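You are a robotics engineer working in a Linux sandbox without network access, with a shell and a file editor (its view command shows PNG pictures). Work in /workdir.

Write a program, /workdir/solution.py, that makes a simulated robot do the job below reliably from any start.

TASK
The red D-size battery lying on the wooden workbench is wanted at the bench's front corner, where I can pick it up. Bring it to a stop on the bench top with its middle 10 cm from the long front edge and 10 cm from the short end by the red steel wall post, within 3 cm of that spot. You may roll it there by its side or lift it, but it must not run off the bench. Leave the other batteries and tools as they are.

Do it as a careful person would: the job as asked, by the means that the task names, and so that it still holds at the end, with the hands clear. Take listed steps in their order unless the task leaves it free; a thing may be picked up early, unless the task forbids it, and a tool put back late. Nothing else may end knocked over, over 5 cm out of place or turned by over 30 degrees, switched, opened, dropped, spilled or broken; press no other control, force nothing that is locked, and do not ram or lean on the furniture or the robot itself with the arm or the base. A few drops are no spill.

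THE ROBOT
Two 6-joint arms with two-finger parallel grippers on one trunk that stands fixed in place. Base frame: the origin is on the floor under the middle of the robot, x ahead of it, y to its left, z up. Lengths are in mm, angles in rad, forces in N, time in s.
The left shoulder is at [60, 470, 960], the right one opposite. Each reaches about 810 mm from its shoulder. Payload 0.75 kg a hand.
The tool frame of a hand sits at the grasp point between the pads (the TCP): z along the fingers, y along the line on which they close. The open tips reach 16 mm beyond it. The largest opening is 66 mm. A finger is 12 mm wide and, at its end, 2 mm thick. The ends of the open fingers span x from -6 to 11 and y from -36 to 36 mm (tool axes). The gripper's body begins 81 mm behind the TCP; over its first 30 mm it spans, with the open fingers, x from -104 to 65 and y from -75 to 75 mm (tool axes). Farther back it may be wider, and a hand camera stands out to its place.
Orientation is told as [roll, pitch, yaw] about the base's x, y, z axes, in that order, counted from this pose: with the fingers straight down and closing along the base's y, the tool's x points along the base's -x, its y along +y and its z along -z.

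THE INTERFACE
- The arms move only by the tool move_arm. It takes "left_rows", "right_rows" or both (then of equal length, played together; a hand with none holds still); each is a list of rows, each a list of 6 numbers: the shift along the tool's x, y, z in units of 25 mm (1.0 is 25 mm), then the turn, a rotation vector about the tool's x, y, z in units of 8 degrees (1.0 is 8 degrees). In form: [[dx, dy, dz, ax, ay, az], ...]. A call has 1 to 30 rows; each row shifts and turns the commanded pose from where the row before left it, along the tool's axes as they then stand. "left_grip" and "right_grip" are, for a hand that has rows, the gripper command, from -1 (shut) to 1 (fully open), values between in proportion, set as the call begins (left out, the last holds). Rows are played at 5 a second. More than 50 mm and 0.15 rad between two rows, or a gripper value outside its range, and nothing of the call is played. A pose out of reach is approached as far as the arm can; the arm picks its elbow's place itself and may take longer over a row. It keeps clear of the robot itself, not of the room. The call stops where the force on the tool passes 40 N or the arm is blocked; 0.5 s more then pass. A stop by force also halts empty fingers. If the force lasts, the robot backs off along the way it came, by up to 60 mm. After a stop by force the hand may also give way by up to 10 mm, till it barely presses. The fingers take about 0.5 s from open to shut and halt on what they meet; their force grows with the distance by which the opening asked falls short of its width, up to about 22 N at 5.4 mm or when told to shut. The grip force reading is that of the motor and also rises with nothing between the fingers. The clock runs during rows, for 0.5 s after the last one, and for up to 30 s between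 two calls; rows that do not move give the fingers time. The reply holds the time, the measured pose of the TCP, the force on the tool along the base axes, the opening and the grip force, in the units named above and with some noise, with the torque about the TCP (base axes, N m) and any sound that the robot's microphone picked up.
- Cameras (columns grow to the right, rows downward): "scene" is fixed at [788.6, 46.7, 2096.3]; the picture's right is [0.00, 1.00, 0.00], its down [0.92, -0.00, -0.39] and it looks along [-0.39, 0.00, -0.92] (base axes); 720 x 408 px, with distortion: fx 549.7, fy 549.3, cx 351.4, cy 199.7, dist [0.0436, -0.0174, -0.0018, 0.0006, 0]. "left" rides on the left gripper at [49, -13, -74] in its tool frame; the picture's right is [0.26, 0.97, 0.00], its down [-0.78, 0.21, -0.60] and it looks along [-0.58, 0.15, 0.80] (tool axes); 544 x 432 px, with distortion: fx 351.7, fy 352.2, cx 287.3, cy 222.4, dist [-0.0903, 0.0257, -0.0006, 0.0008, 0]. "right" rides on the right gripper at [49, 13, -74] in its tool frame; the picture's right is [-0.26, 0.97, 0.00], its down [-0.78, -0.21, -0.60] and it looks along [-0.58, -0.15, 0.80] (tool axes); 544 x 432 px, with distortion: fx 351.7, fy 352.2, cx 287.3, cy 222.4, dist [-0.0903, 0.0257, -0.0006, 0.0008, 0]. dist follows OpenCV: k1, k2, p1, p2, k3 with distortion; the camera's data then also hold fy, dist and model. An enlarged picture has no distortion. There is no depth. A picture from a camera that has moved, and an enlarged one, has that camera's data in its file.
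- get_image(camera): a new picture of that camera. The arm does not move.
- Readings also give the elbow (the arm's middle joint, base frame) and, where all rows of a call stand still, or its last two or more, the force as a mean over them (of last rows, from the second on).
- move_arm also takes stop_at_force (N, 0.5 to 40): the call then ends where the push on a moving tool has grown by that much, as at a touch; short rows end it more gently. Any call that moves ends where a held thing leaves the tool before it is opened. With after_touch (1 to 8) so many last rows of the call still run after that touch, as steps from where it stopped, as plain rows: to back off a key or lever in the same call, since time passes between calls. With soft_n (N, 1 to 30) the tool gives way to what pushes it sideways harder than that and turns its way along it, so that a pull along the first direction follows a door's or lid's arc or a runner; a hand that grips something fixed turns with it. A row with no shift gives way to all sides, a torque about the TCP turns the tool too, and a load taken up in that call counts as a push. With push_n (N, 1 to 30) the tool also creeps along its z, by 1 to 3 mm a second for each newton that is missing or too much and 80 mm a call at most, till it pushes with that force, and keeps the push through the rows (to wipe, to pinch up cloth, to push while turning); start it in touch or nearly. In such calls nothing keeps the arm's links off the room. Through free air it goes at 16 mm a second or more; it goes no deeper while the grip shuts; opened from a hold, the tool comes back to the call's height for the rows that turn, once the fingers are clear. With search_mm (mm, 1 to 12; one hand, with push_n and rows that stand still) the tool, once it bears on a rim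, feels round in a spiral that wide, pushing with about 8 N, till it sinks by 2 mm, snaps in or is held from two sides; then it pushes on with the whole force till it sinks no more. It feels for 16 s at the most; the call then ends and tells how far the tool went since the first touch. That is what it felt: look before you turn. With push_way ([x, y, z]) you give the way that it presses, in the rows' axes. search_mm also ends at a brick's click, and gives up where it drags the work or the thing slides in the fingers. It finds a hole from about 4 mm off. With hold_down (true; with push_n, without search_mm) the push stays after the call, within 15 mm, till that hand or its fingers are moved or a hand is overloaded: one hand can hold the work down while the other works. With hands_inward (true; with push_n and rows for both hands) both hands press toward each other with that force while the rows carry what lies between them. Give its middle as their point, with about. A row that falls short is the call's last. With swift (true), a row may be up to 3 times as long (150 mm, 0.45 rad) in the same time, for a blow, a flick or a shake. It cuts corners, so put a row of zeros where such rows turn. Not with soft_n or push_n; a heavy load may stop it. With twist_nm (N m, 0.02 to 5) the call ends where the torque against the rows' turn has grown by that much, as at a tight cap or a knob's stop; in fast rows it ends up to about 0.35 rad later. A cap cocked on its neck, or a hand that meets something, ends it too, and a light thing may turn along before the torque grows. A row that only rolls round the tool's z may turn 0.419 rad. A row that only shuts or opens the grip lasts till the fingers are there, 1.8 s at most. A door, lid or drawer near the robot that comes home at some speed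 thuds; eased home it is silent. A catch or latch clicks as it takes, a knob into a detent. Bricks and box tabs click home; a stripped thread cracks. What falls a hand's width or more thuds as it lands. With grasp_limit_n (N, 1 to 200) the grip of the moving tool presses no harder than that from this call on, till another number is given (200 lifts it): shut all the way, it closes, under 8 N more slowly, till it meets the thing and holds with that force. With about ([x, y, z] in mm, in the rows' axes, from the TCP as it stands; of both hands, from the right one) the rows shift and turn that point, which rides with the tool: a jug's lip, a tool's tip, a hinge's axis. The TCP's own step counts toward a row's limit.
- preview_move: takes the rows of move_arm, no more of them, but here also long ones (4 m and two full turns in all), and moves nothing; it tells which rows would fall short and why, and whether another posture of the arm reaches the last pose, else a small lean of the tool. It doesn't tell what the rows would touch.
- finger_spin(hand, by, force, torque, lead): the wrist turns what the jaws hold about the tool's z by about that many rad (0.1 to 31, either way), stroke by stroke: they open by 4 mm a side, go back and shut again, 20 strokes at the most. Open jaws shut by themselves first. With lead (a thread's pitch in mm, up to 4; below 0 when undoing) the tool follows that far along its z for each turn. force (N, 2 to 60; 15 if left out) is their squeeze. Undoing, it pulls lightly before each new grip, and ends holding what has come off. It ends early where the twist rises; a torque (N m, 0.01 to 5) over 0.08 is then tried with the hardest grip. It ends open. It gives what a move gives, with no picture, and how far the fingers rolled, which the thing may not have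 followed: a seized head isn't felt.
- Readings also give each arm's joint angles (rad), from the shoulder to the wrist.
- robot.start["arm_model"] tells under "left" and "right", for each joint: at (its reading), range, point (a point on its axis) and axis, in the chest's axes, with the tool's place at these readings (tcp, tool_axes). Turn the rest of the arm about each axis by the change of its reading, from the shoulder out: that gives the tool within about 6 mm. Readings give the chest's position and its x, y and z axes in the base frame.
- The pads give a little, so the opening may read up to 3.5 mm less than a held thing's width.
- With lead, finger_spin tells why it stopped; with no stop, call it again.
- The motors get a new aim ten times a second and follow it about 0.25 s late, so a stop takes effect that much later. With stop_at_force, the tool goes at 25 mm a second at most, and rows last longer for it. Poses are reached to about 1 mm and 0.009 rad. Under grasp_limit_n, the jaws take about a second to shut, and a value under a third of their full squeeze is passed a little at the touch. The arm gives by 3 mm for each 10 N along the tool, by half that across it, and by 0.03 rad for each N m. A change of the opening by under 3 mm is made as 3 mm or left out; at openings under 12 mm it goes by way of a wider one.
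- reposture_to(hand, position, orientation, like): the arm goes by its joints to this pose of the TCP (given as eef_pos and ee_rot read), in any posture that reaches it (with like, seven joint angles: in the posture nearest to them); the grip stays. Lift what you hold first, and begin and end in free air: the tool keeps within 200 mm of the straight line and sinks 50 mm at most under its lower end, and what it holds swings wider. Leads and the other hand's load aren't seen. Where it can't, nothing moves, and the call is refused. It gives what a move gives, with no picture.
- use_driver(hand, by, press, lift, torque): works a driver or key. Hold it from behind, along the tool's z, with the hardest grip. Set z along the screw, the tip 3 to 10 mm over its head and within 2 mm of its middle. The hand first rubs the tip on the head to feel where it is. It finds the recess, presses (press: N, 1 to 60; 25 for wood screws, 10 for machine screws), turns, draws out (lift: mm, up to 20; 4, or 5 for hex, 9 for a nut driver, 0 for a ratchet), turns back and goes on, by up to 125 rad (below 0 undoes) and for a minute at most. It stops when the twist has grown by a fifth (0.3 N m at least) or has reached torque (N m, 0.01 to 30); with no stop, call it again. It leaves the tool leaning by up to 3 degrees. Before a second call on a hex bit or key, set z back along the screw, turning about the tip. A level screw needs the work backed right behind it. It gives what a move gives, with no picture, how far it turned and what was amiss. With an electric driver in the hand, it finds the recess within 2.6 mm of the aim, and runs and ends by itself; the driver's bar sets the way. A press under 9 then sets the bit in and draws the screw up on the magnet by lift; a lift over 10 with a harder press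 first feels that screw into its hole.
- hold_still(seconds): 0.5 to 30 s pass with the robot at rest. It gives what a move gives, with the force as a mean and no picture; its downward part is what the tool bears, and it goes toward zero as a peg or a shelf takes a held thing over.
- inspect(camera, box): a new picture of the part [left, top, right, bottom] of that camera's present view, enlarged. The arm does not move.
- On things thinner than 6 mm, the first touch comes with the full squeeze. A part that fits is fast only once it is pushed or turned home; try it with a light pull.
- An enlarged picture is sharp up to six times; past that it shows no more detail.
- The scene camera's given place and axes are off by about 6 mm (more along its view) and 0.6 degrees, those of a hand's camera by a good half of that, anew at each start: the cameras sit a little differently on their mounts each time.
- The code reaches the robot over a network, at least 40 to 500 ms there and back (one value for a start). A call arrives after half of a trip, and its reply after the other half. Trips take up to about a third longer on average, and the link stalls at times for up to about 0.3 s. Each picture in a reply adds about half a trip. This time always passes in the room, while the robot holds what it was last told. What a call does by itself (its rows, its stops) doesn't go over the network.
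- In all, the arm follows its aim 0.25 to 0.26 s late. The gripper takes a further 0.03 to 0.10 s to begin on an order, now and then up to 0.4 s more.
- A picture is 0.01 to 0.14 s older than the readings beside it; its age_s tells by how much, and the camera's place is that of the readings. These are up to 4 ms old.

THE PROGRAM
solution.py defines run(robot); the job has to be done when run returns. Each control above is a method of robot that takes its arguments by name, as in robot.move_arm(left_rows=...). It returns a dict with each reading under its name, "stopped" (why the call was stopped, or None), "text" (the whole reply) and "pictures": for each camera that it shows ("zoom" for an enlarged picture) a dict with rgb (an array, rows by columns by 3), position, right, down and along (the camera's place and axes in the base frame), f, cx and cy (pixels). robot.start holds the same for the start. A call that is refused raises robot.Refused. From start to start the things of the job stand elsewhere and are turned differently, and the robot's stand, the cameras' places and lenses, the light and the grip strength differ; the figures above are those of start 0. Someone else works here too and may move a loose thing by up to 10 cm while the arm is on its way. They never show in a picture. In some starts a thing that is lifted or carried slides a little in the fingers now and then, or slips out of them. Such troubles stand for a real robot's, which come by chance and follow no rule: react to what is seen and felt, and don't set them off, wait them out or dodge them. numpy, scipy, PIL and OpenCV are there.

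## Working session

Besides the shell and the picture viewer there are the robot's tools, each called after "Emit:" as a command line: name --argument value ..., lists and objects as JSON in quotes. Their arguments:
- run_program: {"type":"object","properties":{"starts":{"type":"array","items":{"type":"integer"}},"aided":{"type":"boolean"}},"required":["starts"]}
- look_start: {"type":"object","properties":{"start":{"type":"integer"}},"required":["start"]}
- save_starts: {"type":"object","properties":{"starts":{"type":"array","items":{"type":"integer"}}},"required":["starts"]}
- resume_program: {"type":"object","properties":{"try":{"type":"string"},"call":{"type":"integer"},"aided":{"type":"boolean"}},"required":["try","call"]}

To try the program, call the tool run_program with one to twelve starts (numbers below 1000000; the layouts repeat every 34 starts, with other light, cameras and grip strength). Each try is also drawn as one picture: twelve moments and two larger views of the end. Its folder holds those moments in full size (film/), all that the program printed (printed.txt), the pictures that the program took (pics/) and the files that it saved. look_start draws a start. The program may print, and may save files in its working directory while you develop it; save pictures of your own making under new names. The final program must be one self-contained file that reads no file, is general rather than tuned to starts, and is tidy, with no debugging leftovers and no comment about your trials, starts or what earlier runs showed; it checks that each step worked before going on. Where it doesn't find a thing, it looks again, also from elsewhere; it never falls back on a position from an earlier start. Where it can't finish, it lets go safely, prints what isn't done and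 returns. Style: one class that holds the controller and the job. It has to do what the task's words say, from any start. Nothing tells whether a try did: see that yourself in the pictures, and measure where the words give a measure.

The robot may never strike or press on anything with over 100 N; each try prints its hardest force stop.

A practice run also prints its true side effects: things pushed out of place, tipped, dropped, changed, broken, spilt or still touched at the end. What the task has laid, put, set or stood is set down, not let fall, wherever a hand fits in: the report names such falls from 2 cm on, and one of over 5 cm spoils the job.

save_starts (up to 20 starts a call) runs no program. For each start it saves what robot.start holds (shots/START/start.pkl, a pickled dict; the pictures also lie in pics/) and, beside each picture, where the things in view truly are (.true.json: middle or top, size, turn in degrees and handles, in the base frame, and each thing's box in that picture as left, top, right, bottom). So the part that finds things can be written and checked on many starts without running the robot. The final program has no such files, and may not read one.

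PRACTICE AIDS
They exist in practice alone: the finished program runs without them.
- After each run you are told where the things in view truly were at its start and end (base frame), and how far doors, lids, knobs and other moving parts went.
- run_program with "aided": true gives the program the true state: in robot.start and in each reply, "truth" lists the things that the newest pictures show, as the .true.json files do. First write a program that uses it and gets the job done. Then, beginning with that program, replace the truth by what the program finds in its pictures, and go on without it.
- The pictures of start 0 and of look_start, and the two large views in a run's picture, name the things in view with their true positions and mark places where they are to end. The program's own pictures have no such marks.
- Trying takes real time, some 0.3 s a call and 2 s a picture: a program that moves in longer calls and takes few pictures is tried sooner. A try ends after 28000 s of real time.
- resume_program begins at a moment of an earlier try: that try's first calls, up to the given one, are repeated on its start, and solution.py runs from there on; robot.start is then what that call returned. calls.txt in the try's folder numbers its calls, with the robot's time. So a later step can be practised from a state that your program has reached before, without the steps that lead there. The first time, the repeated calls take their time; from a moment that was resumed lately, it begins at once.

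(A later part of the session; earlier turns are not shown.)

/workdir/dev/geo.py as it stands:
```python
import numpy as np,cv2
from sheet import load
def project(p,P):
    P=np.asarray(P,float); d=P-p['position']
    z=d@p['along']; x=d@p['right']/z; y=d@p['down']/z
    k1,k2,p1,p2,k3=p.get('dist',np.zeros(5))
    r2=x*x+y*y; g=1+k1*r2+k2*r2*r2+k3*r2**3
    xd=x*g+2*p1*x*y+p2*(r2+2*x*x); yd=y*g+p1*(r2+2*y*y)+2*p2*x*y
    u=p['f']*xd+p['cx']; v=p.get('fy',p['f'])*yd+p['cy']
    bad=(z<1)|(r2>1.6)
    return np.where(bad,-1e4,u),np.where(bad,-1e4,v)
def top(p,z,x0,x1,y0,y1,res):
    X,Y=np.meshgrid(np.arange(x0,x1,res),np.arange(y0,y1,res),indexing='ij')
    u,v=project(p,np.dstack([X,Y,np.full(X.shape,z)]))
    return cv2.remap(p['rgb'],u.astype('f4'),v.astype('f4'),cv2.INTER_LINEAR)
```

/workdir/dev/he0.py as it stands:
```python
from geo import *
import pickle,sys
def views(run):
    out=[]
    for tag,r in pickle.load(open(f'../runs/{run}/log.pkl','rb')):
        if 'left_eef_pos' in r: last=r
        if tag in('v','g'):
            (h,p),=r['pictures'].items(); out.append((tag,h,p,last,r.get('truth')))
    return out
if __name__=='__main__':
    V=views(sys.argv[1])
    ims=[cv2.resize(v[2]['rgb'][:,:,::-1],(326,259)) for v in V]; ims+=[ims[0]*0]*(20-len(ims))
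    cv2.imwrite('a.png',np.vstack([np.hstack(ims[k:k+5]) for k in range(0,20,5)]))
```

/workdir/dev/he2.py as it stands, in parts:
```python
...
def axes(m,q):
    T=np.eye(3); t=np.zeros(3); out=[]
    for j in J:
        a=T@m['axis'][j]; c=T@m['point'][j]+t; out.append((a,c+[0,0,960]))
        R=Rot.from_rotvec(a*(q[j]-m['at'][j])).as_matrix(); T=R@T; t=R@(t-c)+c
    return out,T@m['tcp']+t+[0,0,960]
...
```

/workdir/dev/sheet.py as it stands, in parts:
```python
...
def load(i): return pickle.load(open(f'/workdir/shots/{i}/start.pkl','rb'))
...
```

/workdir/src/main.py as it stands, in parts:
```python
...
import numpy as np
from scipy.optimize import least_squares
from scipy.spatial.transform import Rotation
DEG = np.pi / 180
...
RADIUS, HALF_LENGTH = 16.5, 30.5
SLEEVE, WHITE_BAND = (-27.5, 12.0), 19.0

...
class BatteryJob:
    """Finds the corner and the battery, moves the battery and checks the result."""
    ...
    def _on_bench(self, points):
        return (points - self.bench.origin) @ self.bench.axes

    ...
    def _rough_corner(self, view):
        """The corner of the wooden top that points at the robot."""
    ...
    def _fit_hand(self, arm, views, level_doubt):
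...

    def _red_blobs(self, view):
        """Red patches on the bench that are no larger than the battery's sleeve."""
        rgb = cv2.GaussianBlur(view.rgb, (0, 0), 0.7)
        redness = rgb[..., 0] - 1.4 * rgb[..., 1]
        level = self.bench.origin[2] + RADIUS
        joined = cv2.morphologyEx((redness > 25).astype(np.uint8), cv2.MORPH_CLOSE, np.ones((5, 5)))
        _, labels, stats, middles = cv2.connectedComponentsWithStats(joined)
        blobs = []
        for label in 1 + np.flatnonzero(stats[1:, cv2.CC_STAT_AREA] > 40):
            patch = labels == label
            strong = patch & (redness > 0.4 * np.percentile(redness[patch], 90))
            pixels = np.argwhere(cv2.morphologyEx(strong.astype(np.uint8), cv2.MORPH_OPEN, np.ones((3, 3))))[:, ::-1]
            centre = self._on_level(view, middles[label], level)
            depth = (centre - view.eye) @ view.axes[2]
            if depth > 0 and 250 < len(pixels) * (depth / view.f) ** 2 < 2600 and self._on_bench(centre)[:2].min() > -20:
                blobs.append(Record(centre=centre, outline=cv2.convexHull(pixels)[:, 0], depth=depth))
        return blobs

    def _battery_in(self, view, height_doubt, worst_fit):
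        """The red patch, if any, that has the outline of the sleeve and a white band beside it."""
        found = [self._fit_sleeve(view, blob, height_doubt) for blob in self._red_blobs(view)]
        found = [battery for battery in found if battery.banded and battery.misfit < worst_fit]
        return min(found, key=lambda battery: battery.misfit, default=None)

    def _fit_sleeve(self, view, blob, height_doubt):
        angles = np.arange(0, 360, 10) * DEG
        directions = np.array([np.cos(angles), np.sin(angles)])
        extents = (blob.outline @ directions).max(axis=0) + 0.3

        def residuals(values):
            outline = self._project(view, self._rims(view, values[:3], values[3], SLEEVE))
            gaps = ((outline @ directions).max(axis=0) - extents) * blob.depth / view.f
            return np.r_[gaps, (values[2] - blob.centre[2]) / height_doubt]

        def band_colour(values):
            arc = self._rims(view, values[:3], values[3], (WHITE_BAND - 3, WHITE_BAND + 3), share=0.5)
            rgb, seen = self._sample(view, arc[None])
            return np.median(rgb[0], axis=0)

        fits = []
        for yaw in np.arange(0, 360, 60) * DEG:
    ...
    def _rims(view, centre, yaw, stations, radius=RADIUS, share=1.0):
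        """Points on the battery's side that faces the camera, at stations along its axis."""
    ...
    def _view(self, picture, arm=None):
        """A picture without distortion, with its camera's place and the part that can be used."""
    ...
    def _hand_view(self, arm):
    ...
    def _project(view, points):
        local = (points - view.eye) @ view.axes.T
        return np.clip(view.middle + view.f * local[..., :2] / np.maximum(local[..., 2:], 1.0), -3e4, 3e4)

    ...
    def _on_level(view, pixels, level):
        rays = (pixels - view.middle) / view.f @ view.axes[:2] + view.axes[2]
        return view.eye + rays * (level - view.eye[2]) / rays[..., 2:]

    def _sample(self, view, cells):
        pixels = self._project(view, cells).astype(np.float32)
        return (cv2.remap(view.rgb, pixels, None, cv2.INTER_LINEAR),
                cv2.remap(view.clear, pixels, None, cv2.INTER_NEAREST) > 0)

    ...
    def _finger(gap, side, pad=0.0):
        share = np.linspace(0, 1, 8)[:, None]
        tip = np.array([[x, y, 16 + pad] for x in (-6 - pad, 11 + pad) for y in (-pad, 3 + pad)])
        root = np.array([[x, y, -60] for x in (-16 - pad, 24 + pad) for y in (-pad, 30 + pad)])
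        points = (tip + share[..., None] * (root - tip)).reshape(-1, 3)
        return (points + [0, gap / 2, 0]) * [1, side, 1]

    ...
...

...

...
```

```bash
    # ---------------------------------------------------------------- the arms

    def _describe_arm(self, name):
        model = self.state["arm_model"][name]
        chain = np.array([model["point"][1], model["point"][3], model["point"][5], model["tcp"]])
        return Record(name=name, shoulder=chain[0] + self.state["chest position"],
                      links=np.linalg.norm(np.diff(chain, axis=0), axis=1),
                      zero=np.zeros(6), mount=np.zeros(6), slack=np.zeros(6), calibrated=False, tucked=False)

    @staticmethod
    def _turn(order, *angles):
        return Rotation.from_euler(order, angles if len(angles) > 1 else angles[0]).as_matrix()

    def _forward(self, arm, joints):
        upper = self._turn("ZY", joints[0], joints[1])
        fore = self._turn("ZY", joints[0], joints[1] + joints[2])
        axes = fore @ self._turn("ZYZ", *joints[3:])
        return arm.shoulder + arm.links @ [upper[:, 2], fore[:, 2], axes[:, 2]], axes

    def _inverse(self, arm, pose):
        upper, fore, tool = arm.links
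        wrist = pose[0] - tool * pose[1][:, 2] - arm.shoulder
        span = min(np.linalg.norm(wrist), 0.997 * (upper + fore))
        heading = np.arctan2(wrist[1], wrist[0])
        shoulder = (np.arctan2(np.hypot(*wrist[:2]), wrist[2])
                    - np.arccos((upper ** 2 + span ** 2 - fore ** 2) / (2 * upper * span)))
        elbow = np.arccos((span ** 2 - upper ** 2 - fore ** 2) / (2 * upper * fore))
        in_forearm = self._turn("ZY", heading, shoulder + elbow).T @ pose[1]
        return np.r_[heading, shoulder, elbow, Rotation.from_matrix(in_forearm).as_euler("ZYZ")]

    def _reaches(self, arm, pose, spare=0.0):
        span = np.linalg.norm(pose[0] - arm.links[2] * pose[1][:, 2] - arm.shoulder)
        if not 150 < span < MAX_STRETCH * arm.links[:2].sum() - spare:
            return False
        joints = self._inverse(arm, pose) - arm.zero
        return bool(np.all((JOINT_LOW < joints) & (joints < JOINT_HIGH)))

    def _read_pose(self, arm):
        """The pose as the robot tells it, without the calibration."""
        axes = self._turn("xyz", *self.state[f"{arm.name}_ee_rot"]) @ FINGERS_DOWN
        return np.array(self.state[f"{arm.name}_eef_pos"], float), axes

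    def _joints(self, arm):
        return self._inverse(arm, self._read_pose(arm)) + arm.zero

    def _pose(self, arm):
        return self._forward(arm, self._joints(arm))

    @staticmethod
    def _apart(one, other):
        return np.linalg.norm(other[0] - one[0]), Rotation.from_matrix(one[1].T @ other[1]).magnitude()

    def _is_at(self, arm, pose, distance, angle):
        shift, turn = self._apart(self._pose(arm), pose)
        return shift < distance and turn < angle

    @staticmethod
    def _line(start, end, steps):
        turn = Rotation.from_matrix(start[1].T @ end[1]).as_rotvec()
        return [(start[0] + share * (end[0] - start[0]), start[1] @ Rotation.from_rotvec(share * turn).as_matrix())
                for share in np.arange(1, steps + 1) / steps]

    def _gap(self, arm):
        return self.state[f"{arm.name}_finger_gap"]

    def _holding(self, arm):
        return 24 < self._gap(arm) < 43

    def _set_gap(self, arm, gap):
        if abs(self._gap(arm) - gap) > 1.5:
            order = {f"{arm.name}_rows": [[0.0] * 6] * 2, f"{arm.name}_grip": float(2 * gap / MAX_GAP - 1)}
            self.state = self.robot.move_arm(**order)

    def _wait(self, seconds):
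        self.state = self.robot.hold_still(seconds=seconds)

    def _tuck(self, arm, heading=None):
        """Draw the hand in toward its shoulder, high above the bench; there it can swing freely."""
        if heading is None:
            if arm.tucked:
                return
            heading = self._joints(arm)[0]
        turn = self._turn("Z", heading)
        self._swing(arm, (arm.shoulder + turn @ [TUCK_RADIUS, 0, TUCK_HEIGHT], turn @ FINGERS_DOWN))
        arm.tucked = True

    def _travel(self, arm, pose, within=3.0):
        """Go through free air to a pose over the bench, with the other arm out of the way."""
        for other in self.arms:
            if other is not arm:
                self._tuck(other)
        if arm.tucked:
            self._tuck(arm, self._inverse(arm, pose)[0])
            arm.tucked = False
        self._swing(arm, pose)
        if within is not None:
            self._glide(arm, pose, 6, within)

    def _swing(self, arm, pose):
        """Move by the joints, in a slight arch so that the hand comes to the pose from above."""
        start, end = self._joints(arm), self._inverse(arm, pose)
        shift, _ = self._apart(self._pose(arm), pose)
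        steps = int(max(shift / 14, np.abs(end - start).sum() / 0.09)) + 2
        share = (1 - np.cos(np.arange(1, steps + 1) * np.pi / steps)) / 2 * 0.3 + 0.7 * np.arange(1, steps + 1) / steps
        path = start + share[:, None] * (end - start)
        path[:, 1] -= min(0.05, 0.004 * (steps - 2)) * np.sin(np.pi * share)
        if not self._follow(arm, path):
            raise RuntimeError(f"the {arm.name} arm met something on its way")

    def _glide(self, arm, pose, step, within=None, **options):
        """Move in a straight line, then trim the pose if asked; False if the move was stopped."""
        for trim in range(5 if within else 1):
            here = self._pose(arm)
            shift, turn = self._apart(here, pose)
            if within and shift < within and turn < 1.5 * DEG:
                break
            line = self._line(here, pose, int(max(shift / step, turn / 0.06)) + 1)
            if not self._follow(arm, [self._inverse(arm, waypoint) for waypoint in line], **options):
                return False
        return True

    def _follow(self, arm, path, **options):
        """Lead the joints along a path, each aimed ahead by its dead band; False if stopped."""
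        for first in range(0, len(path), 29):
            joints = self._joints(arm)
            position, axes = self._forward(arm, joints - arm.zero + arm.slack)
            rows = []
            for target in path[first:first + 29]:
                arm.slack = np.clip(arm.slack + TAKE_UP * (target - joints), -JOINT_PLAY, JOINT_PLAY)
                joints = target
                aim, aim_axes = self._forward(arm, joints - arm.zero + arm.slack)
                turn = Rotation.from_matrix(axes.T @ aim_axes).as_rotvec()
                rows.append(np.r_[(aim - position) @ axes / 25, turn / (8 * DEG)].tolist())
                position, axes = aim, aim_axes
            self.state = self.robot.move_arm(**{f"{arm.name}_rows": rows + [[0.0] * 6]}, **options)
            if self.state["stopped"]:
                arm.slack = np.zeros(6)
                return False
        return True


def run(robot):
    BatteryJob(robot).run()
E
python - <<'E'
import re
s=open('/workdir/src/main.py').read()
s=s.replace("""        self.close_views = []           # the hands'""","""        self.wood = {}                  # the tint of the bench for each camera
        self.close_views = []           # the hands'""")
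s=s.replace("""        for heading in (None, 0.0, None):
            for arm in self.arms:
                self._tuck(arm, heading if self.bench is None and heading is not None and arm.shoulder[1] < 0 else None)
            view""","""        for arm in self.arms:
            self._tuck(arm)
        for _ in range(3):
            view""")
s=s.replace("""        battery = self._battery_in_scene(view, height_doubt=25.0)
""","""        self._learn_wood("scene", [view])
        battery = self._battery_in_scene(view, height_doubt=25.0)
""")
s=s.replace("""        ticks = np.arange(30.0, 260.0, 4.0)
        samples = [self._tint(view, self._from_bench(ticks[:, None], ticks[None, :])) for view in views]
        self.wood[arm.name] = np.median(np.concatenate([tint[seen] for tint, seen in samples]), axis=0)
""","""        self._learn_wood(arm.name, views)
""")
s=s.replace("""    def _wood_votes(self""","""    def _learn_wood(self, camera, views):
        ticks = np.arange(30.0, 260.0, 4.0)
        samples = [self._tint(view, self._from_bench(ticks[:, None], ticks[None, :])) for view in views]
        self.wood[camera] = np.median(np.concatenate([tint[seen] for tint, seen in samples]), axis=0)

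    def _wood_votes(self""")
s=s.replace("""            outward = np.cross(tilt[:, 1], [1.0, 0.0, 0.0] - tilt[:, 1] * tilt[0, 1])
""","")
s=s.replace("""                self.bench, self.scene_shift = bench, bench.origin - rough
""","""                self.bench, self.scene_shift = bench, bench.origin - rough
                self.scene.eye = self.scene.eye + self.scene_shift
""")
open('/workdir/src/main.py','w').write(s)
E
cat > /workdir/dev/t_cal.py <<'E'
import sys,pickle,time; sys.path.insert(0,'/workdir/src')
from main import *
from he0 import views
np.set_printoptions(suppress=True,linewidth=200,precision=2)
class Fake:
    Refused=KeyError
    def get_image(s,camera): return {'pictures':{camera:s.pic}}
for run in ('007_start2','007_start30','007_start29'):
  for sel in (range(14),(3,2,6,0,11,12,8)):
    rb=Fake(); rb.start=pickle.load(open(f'../runs/{run}/log.pkl','rb'))[0][1]
    job=BatteryJob(rb); t=time.time()
    sv=job._view(rb.start['pictures']['scene']); job.bench=job._rough_corner(sv); print(run,job.bench.origin,np.degrees(np.arctan2(*job.bench.axes[1::-1,0])),round(time.time()-t,1))
    W=[v for v in views(run) if v[0]=='v']; arm=[a for a in job.arms if a.name==W[0][1]][0]
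    V=[]
    for v in W: rb.pic=v[2]; job.state=v[3]; V.append(job._hand_view(arm))
    t=time.time(); ok=job._fit_hand(arm,[V[k] for k in sel],30.); print(ok,'zero',np.degrees(arm.zero[3:]),'mount',arm.mount[:3],np.degrees(arm.mount[3:]),'level',job.bench.origin[2].round(1),round(time.time()-t,1))
    for v in V: job._place_camera(v)
    ticks=np.arange(-280.,281); cells=job._from_bench(ticks[:,None],ticks[None,:]); votes=np.clip(sum(job._wood_votes(V[k],cells) for k in sel),-1,1)
    b=job._fit_corner(votes, job.bench, 1.0, np.arange(-4, 4.1, 0.25), 240, 8, 50); print('corner',b and b.origin,b and np.degrees(np.arctan2(*b.axes[1::-1,0])))
    cv2.imwrite(f'v_{run}.png',(127+127*votes).astype('u1'))
    T=[t for t in rb.start['truth'] if t['name']=='d-size battery'][0]
    if len(sel)<14:
      for k,v in enumerate(V):
        t=time.time()
        for bl in job._red_blobs(v):
            f=job._fit_sleeve(v,bl,1.0); a=np.radians(T['yaw']); e=f.centre-T['centre']
            print('  ',k,'along/side/z',np.array([e[0]*np.cos(a)+e[1]*np.sin(a),e[1]*np.cos(a)-e[0]*np.sin(a),e[2]]),round((np.degrees(f.yaw-a)+180)%360-180,1),round(f.misfit,2),f.banded,round(time.time()-t,2))
      cv2.imwrite(f'm_{run}.png',(V[1].rgb*(0.6+0.9*V[1].clear[...,None])).clip(0,255)[...,::-1])
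cv2.imwrite('a.png',np.vstack([np.hstack([cv2.resize(cv2.imread(f'{p}_{r}.png'),(544,544 if p=='v' else 432)) for r in ('007_start2','007_start30','007_start29')]) for p in 'vm']))
E
cd /workdir/dev && python t_cal.py
```

```text
007_start2 [267.5  97.5 920. ] 0.0 0.3
True zero [-2.79 -1.31 -1.25] mount [-5.34  1.54 -1.79] [-0.04 -0.16  0.03] level 927.5 3.8
corner [269.01  97.96 927.51] -1.5000000000000002
007_start2 [267.5  97.5 920. ] 0.0 0.2
True zero [-2.86 -1.34 -1.33] mount [-5.27  1.24 -2.29] [-0.11 -0.11  0.  ] level 927.3 1.2
corner [268.99  96.97 927.28] -1.25
   0 along/side/z [-4.91 -4.25 -0.41] -1.2 0.54 True 0.03
   1 along/side/z [-4.91 -4.1  -0.15] -0.9 0.5 True 0.03
   5 along/side/z [-24.79 -13.74 -29.4 ] -87.3 8.56 False 0.05
   6 along/side/z [-14.85 -22.59 -21.48] 161.8 5.44 True 0.11
   7 along/side/z [-4.91 -4.14 -0.12] -0.9 0.57 True 0.06
   8 along/side/z [-17.44  -6.13  -8.96] 165.0 3.73 True 0.06
   9 along/side/z [-2.47 -4.53 -2.52] -0.7 0.29 True 0.05
   10 along/side/z [-3.12 -4.7  -2.74] -1.3 0.27 True 0.05
   11 along/side/z [-2.85 -4.63 -2.34] -1.1 0.25 True 0.04
   12 along/side/z [-3.74 -4.44 -1.56] -1.3 0.21 True 0.04
   13 along/side/z [-20.62  -3.84   0.04] 179.0 0.58 True 0.04
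007_start30 [230.8  -74.25 920.  ] -45.000000000000014 0.2
True zero [-0.55 -0.95 -0.69] mount [-5.72 -0.03  4.74] [ 0.07 -0.14 -0.02] level 929.7 4.2
corner [236.74 -90.41 929.66] -44.000000000000014
007_start30 [230.8  -74.25 920.  ] -45.000000000000014 0.2
True zero [-0.52 -1.04 -0.55] mount [-5.79 -0.35  4.8 ] [-0.02 -0.13 -0.06] level 929.9 1.2
corner [236.45 -86.27 929.86] -45.000000000000014
   0 along/side/z [-6.56 -1.96 -1.12] 0.3 0.49 True 0.04
   1 along/side/z [-9.05 -3.45 -1.99] 1.3 0.68 False 0.04
   1 along/side/z [ 138.   -151.43    5.77] 78.6 8.99 False 0.09
   2 along/side/z [-9.51 -2.57 -1.75] 1.6 0.62 False 0.03
   4 along/side/z [-37.37  -1.96 -11.97] -169.3 4.59 False 0.06
   6 along/side/z [-10.45  -8.74  -4.57] 14.3 2.46 False 0.04
   7 along/side/z [-7.53 -2.21 -1.39] 0.6 0.49 False 0.03
   8 along/side/z [-19.61  -7.15  -6.12] -110.8 2.54 False 0.04
   12 along/side/z [-5.46 -6.1  -4.85] 1.9 2.07 True 0.04
   12 along/side/z [ 131.22 -175.32   -3.59] 130.4 4.3 False 0.08
   13 along/side/z [-8.81 -3.38 -1.84] 0.7 0.58 False 0.04
   13 along/side/z [ 139.23 -152.63   12.97] 80.4 9.02 False 0.09
007_start29 [ 308.58 -152.03  920.  ] -45.000000000000014 0.2
True zero [-3.3  -1.02 -2.71] mount [-0.11  4.6  -2.14] [-0.08 -0.35 -0.12] level 933.5 3.4
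corner [ 306.96 -159.77  933.54] -46.50000000000001
007_start29 [ 308.58 -152.03  920.  ] -45.000000000000014 0.2
True zero [-3.28 -0.93 -2.85] mount [ 0.04  4.85 -1.65] [-0.02 -0.4  -0.13] level 933.1 1.1
corner [ 306.21 -159.02  933.11] -47.00000000000001
   0 along/side/z [-16.45   8.86   0.14] 0.9 1.16 False 0.04
   1 along/side/z [-20.22   6.57  -0.76] 2.4 1.24 False 0.05
   2 along/side/z [-69.53  10.9  -20.6 ] 112.7 8.03 False 0.06
   4 along/side/z [-20.43   7.8   -1.7 ] 4.0 1.72 False 0.05
   6 along/side/z [-30.54   6.72   2.48] -120.7 1.85 False 0.05
   7 along/side/z [-17.6    7.77   0.25] 1.6 1.04 False 0.04
   10 along/side/z [-12.73   8.49   1.57] -0.5 0.73 True 0.03
   11 along/side/z [-18.93  13.92   9.31] -108.7 3.21 False 0.05
   12 along/side/z [-16.51   4.14 -10.11] -5.4 5.42 True 0.07
   13 along/side/z [-19.61   6.56  -0.12] 2.6 1.12 False 0.04[ WARN:0@7.534] global loadsave.cpp:1063 imwrite_ Unsupported depth image for selected encoder is fallbacked to CV_8U.
```

View /workdir/dev/a.png

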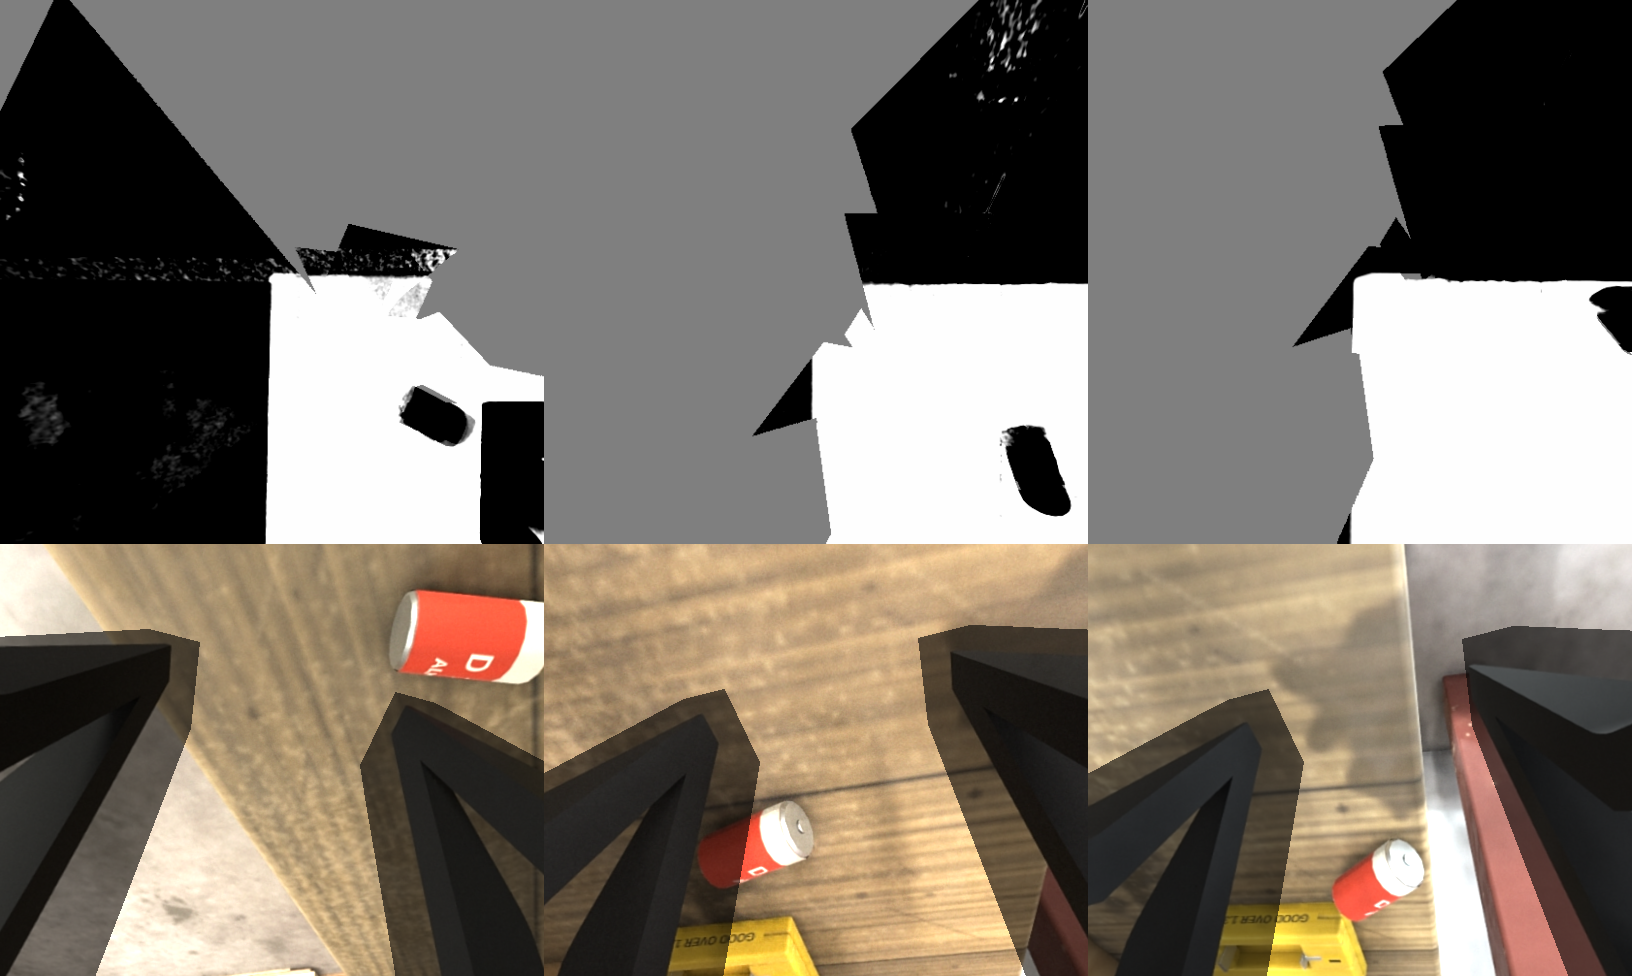

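```bash
cd /workdir/dev && cat > t_cal2.py <<'E'
import sys,pickle,time; sys.path.insert(0,'/workdir/src')
from main import *
from he0 import views
np.set_printoptions(suppress=True,linewidth=200,precision=2)
class Fake:
    Refused=KeyError
    def get_image(s,camera): return {'pictures':{camera:s.pic}}
ims=[];tips=[]
for run,ks in (('007_start2',(0,1,9,12)),('007_start30',(0,2,7,13)),('007_start29',(0,1,10,13))):
    rb=Fake(); rb.start=pickle.load(open(f'../runs/{run}/log.pkl','rb'))[0][1]
    job=BatteryJob(rb)
    sv=job._view(rb.start['pictures']['scene']); job.bench=job._rough_corner(sv)
    W=[v for v in views(run) if v[0]=='v']; arm=[a for a in job.arms if a.name==W[0][1]][0]
    V=[]
    for v in W: rb.pic=v[2]; job.state=v[3]; V.append(job._hand_view(arm))
    job._fit_hand(arm,V,30.)
    row=[]
    for k in ks:
        v=V[k]; bl=max(job._red_blobs(v),key=lambda b:cv2.contourArea(b.outline.astype('i4'))); f=job._fit_sleeve(v,bl,1.0)
        c=job._project(v,f.centre); K=3
        M=np.array([[K,0,200-K*c[0]],[0,K,200-K*c[1]]]); im=cv2.warpAffine(v.rgb,M,(400,400))[...,::-1].astype('u1').copy()
        tr=lambda P:(np.c_[P,np.ones(len(P))]@M.T).astype('i4')
        cv2.polylines(im,[tr(bl.outline)],True,(255,255,0),1)
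        for s in (-27.5,12,19): cv2.polylines(im,[tr(job._project(v,job._rims(v,f.centre,f.yaw,(s,))))],False,(0,255,0),1)
        row.append(im); print(run,k,np.median(job._sample(v,job._rims(v,f.centre,f.yaw,(16,22),share=.5)[None])[0][0],axis=0),f.misfit)
    ims.append(np.hstack(row))
    v=V[1]; p,R=job._forward(arm,v.joints+arm.zero); im=(255*(v.rgb/255)**.6)[...,::-1].astype('u1').copy()
    for s in (-1,1):
        P=job._project(v,p+job._finger(66,s)@R.T).reshape(8,4,2)
        for j in range(4): cv2.polylines(im,[P[:,j].astype('i4')],False,(0,255,0),1)
        cv2.polylines(im,[P[0,[0,1,3,2]].astype('i4')],True,(0,255,0),1)
    tips.append(cv2.resize(im[60:360],(533,294)))
cv2.imwrite('a.png',np.vstack(ims+[np.pad(np.hstack(tips),((0,0),(0,1),(0,0)))]))
E
python t_cal2.py
```

```text
007_start2 0 [222.11 216.14 194.79] 0.47766515978270024
007_start2 1 [180.61 172.13 152.59] 0.42086105707568766
007_start2 9 [186.91 179.88 160.87] 0.30207944460593694
007_start2 12 [193.83 187.23 169.  ] 0.16618861906592533
007_start30 0 [224.94 182.34 162.23] 0.4610502601060794
007_start30 2 [207.93 136.73 116.21] 0.6013075381347268
007_start30 7 [208.76 154.86 134.63] 0.4519673188491116
007_start30 13 [194.2  133.68 114.5 ] 0.5481365184273033
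007_start29 0 [170.25 121.47 109.88] 1.1488141333871356
007_start29 1 [178.54 113.94 100.54] 1.2324508767379365
007_start29 10 [227.87 201.53 188.68] 0.7107741830476066
007_start29 13 [169.91 110.12  96.95] 1.1110374812600476
```

View /workdir/dev/a.png

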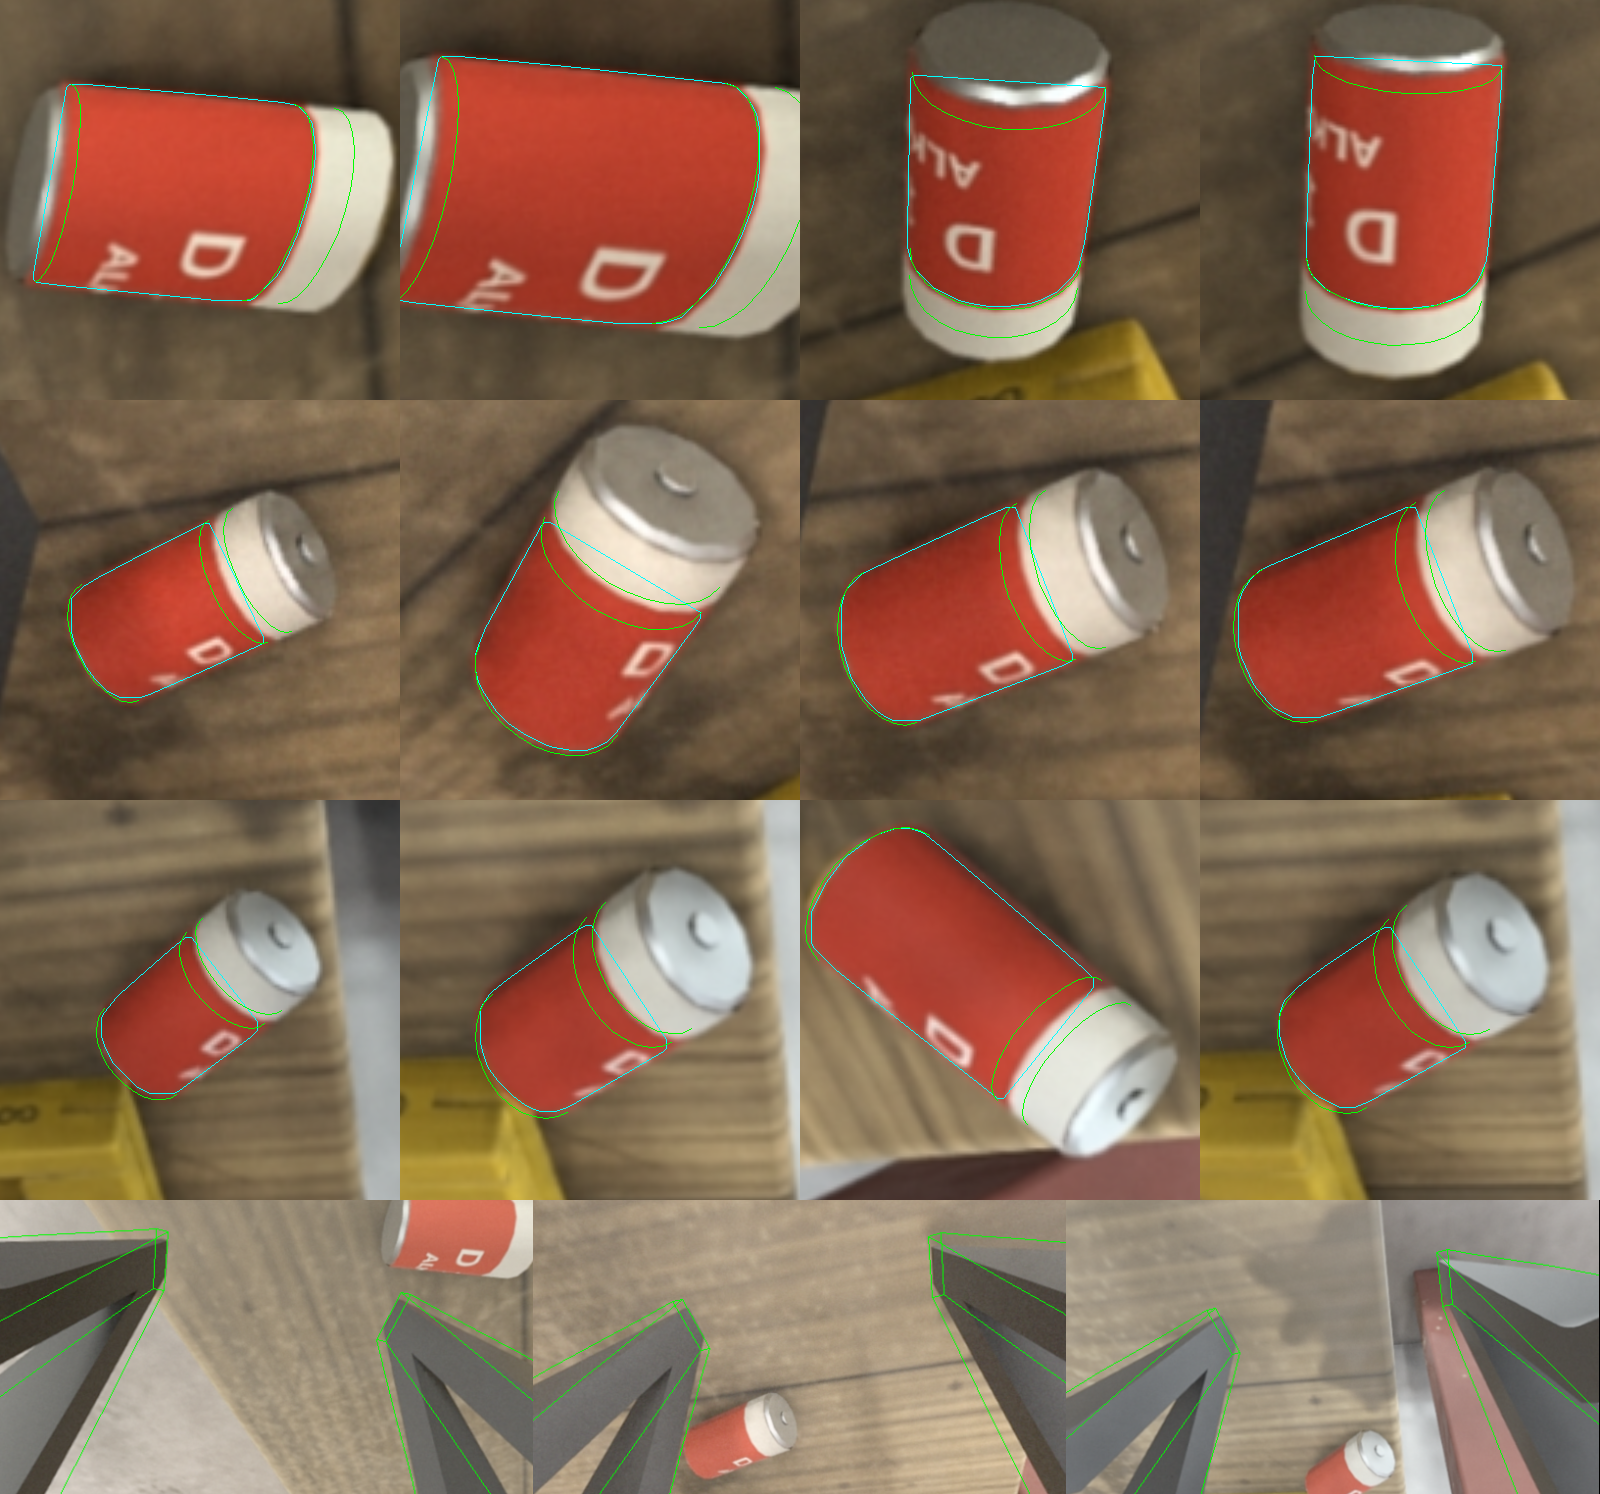

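```bash
cd /workdir/src && python - <<'E'
s=open('main.py').read()
a=s.index("    def _red_blobs(self, view):"); b=s.index("    @staticmethod\n    def _rims(")
s=s[:a]+'''    def _red_blobs(self, view):
        """Red patches on the bench that are no larger than the battery's sleeve."""
        rgb = cv2.GaussianBlur(view.rgb, (0, 0), 0.7)
        redness = rgb[..., 0] - 1.4 * rgb[..., 1]
        level = self.bench.origin[2] + RADIUS
        joined = cv2.morphologyEx((redness > 25).astype(np.uint8), cv2.MORPH_CLOSE, np.ones((5, 5)))
        _, labels, stats, middles = cv2.connectedComponentsWithStats(joined)
        blobs = []
        for label in 1 + np.flatnonzero(stats[1:, cv2.CC_STAT_AREA] > 40):
            patch = labels == label
            mask = ndimage.binary_fill_holes(patch & (redness > 0.3 * np.percentile(redness[patch], 90)))
            centre = self._on_level(view, middles[label], level)
            scale = (centre - view.eye) @ view.axes[2] / view.f
            if scale > 0 and 250 < mask.sum() * scale ** 2 < 2600 and self._on_bench(centre)[:2].min() > -20:
                blobs.append(Record(centre=centre, mask=mask.astype(np.uint8), scale=scale))
        return blobs

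    def _battery_in(self, view, height_doubt, worst_fit):
        """The red patch, if any, that has the outline of the sleeve and a white band beside it."""
        fits = [fit for blob in self._red_blobs(view) for fit in self._fit_sleeve(view, blob, height_doubt)]
        fits = [fit for fit in fits if fit.misfit < worst_fit and fit.band[2] > 0.68 * fit.band[0]]
        return max(fits, key=lambda fit: np.log(fit.band.sum() + 1) - fit.misfit, default=None)

    def _fit_sleeve(self, view, blob, height_doubt):
        """Fit the sleeve's outline to a red patch, starting from several directions."""
        outside, inside = (np.maximum(cv2.distanceTransform(mask, cv2.DIST_L2, 5) - 0.5, 0)
                           for mask in (1 - blob.mask, blob.mask))
        distance = (outside - inside) * blob.scale

        def residuals(values):
            rims = self._rims(view, values[:3], values[3], SLEEVE).reshape(2, -1, 3)
            sides = np.linspace(rims[0, [0, -1]], rims[1, [0, -1]], 11)[1:-1]
            pixels = self._project(view, np.r_[rims[:, 3:-3].reshape(-1, 3), sides.reshape(-1, 3)])
            gaps = ndimage.map_coordinates(distance, pixels.T[::-1], order=1, mode="nearest")
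            return np.r_[gaps, (values[2] - blob.centre[2]) / height_doubt]

        for yaw in np.arange(0, 360, 45) * DEG:
            start = blob.centre - np.mean(SLEEVE) * self._turn("Z", yaw)[:, 0]
            fit = least_squares(lambda step: residuals(np.r_[start, yaw] + step), np.zeros(4),
                                loss="soft_l1", f_scale=0.7, x_scale=[5, 5, 5, 0.2], max_nfev=30)
            centre, heading = start + fit.x[:3], yaw + fit.x[3]
            band = self._rims(view, centre, heading, (WHITE_BAND - 3, WHITE_BAND, WHITE_BAND + 3), share=0.6)
            yield Record(centre=centre, yaw=heading, misfit=np.abs(fit.fun).mean(),
                         band=np.median(self._sample(view, band[None])[0][0], axis=0))

'''+s[b:]
s=s.replace("from scipy.optimize","from scipy import ndimage\nfrom scipy.optimize")
s=s.replace("SLEEVE, WHITE_BAND = (-27.5, 12.0), 19.0","SLEEVE, WHITE_BAND = (-29.0, 13.0), 20.0")
open('main.py','w').write(s)
E
cd ../dev && cat > t_cal3.py <<'E'
import sys,pickle,time; sys.path.insert(0,'/workdir/src')
import main
from main import *
from he0 import views
np.set_printoptions(suppress=True,linewidth=200,precision=2)
class Fake:
    Refused=KeyError
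    def get_image(s,camera): return {'pictures':{camera:s.pic}}
ims=[]
for run,ks in (('007_start2',(0,1,9,12)),('007_start30',(0,2,7,13)),('007_start29',(0,1,10,13))):
    rb=Fake(); rb.start=pickle.load(open(f'../runs/{run}/log.pkl','rb'))[0][1]
    job=BatteryJob(rb)
    sv=job._view(rb.start['pictures']['scene']); job.bench=job._rough_corner(sv)
    W=[v for v in views(run) if v[0]=='v']; arm=[a for a in job.arms if a.name==W[0][1]][0]
    V=[]
    for v in W: rb.pic=v[2]; job.state=v[3]; V.append(job._hand_view(arm))
    job._fit_hand(arm,V,30.)
    T=[t for t in rb.start['truth'] if t['name']=='d-size battery'][0]; a=np.radians(T['yaw'])
    row=[]
    for k,v in enumerate(V):
        line=f'{run} {k:2d}'
        for s1 in (12,13,14,15):
            main.SLEEVE=(-29,s1); f=job._battery_in(v,1.0,3); line+=f' {f.misfit:.2f}' if f else ' -'
        main.SLEEVE=(-29,13); t=time.time(); f=job._battery_in(v,1.0,3)
        if not f: continue
        e=f.centre-T['centre']; e[2]=f.centre[2]-job.bench.origin[2]-16.5
        print(line,np.array([e[0]*np.cos(a)+e[1]*np.sin(a),e[1]*np.cos(a)-e[0]*np.sin(a),e[2]]),round((np.degrees(f.yaw-a)+180)%360-180,1),f.band.round(),round(time.time()-t,2))
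        if k not in ks: continue
        c=job._project(v,f.centre); K=3
        M=np.array([[K,0,200-K*c[0]],[0,K,200-K*c[1]]]); im=cv2.warpAffine(v.rgb,M,(400,400))[...,::-1].astype('u1').copy()
        tr=lambda P:(np.c_[P,np.ones(len(P))]@M.T).astype('i4')
        for s in (-29,13,20,29): cv2.polylines(im,[tr(job._project(v,job._rims(v,f.centre,f.yaw,(s,))))],False,(0,255,0),1)
        row.append(im)
    ims.append(np.hstack(row))
cv2.imwrite('a.png',np.vstack(ims))
E
python t_cal3.py
```

```text
007_start2  0 0.41 0.33 0.35 0.55 [-5.55 -4.22  2.06] -1.1 [221. 217. 195.] 0.17
007_start2  1 0.33 0.27 0.32 0.48 [-5.76 -4.11  2.31] -1.1 [181. 172. 153.] 0.18
007_start2  7 0.67 0.59 0.56 0.66 [-5.46 -3.92  1.63] -1.0 [171. 164. 147.] 0.19
007_start2  8 2.80 2.80 2.84 2.87 [  9.82 -20.85 -55.02] 169.2 [89. 82. 70.] 0.17
007_start2  9 0.37 0.29 0.25 0.34 [-5.92 -4.55  1.44] -1.1 [187. 179. 160.] 0.15
007_start2 10 0.41 0.34 0.37 0.51 [-5.78 -4.27  1.35] -0.8 [186. 180. 161.] 0.35
007_start2 11 0.40 0.33 0.38 0.50 [-6.54 -4.2   2.52] -1.5 [214. 208. 187.] 0.14
007_start2 12 0.44 0.32 0.26 0.42 [-5.31 -4.1   1.32] -0.3 [197. 191. 172.] 0.13
007_start2 13 0.34 0.28 0.32 0.48 [-22.08  -3.83   2.6 ] 178.7 [82. 77. 65.] 0.11
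007_start30  0 0.41 0.25 0.24 0.37 [-3.39 -0.48  0.25] -0.4 [230. 215. 195.] 0.38
007_start30  1 0.42 0.27 0.20 0.26 [-3.51 -0.9   0.13] -0.7 [227. 214. 193.] 0.36
007_start30  2 0.39 0.29 0.24 0.33 [-2.89 -0.57  0.37] -0.1 [235. 221. 199.] 0.15
007_start30  6 1.82 1.88 1.94 1.98 [-2.36 -5.2  -3.18] 12.4 [238. 222. 198.] 0.19
007_start30  7 0.42 0.29 0.23 0.34 [-3.18 -0.46  0.34] -0.5 [230. 216. 195.] 0.16
007_start30 12 2.91 2.92 2.93 2.95 [-2.88 -0.72  0.23] 0.2 [218. 204. 184.] 0.27
007_start30 13 0.41 0.28 0.21 0.29 [-3.58 -0.84  0.17] -0.7 [221. 207. 187.] 0.28
007_start29  0 0.43 0.39 0.44 0.55 [-11.05  10.51  -0.34] -1.4 [191. 190. 180.] 0.15
007_start29  1 0.48 0.43 0.42 0.47 [-11.48   9.9   -0.64] -1.1 [206. 204. 194.] 0.14
007_start29  4 0.78 0.81 0.86 0.92 [-11.31  10.19  -0.95] 0.7 [186. 183. 173.] 0.16
007_start29  6 0.58 0.53 0.51 0.50 [-15.19   7.13  -2.43] -1.8 [211. 210. 198.] 0.14
007_start29  7 0.41 0.36 0.37 0.47 [-11.4   10.08  -0.32] -1.2 [208. 208. 199.] 0.14
007_start29 10 0.47 0.33 0.37 0.50 [-10.05  10.22  -0.21] -0.3 [226. 228. 220.] 0.18
007_start29 11 1.07 0.95 0.90 0.91 [-10.79   9.39  -0.49] -0.4 [175. 172. 162.] 0.17
007_start29 12 2.21 2.14 2.08 2.01 [-11.08  10.06  -0.05] -4.1 [207. 205. 194.] 0.18
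007_start29 13 0.47 0.43 0.42 0.47 [-12.08   9.37  -0.92] -1.2 [197. 197. 185.] 0.15
```

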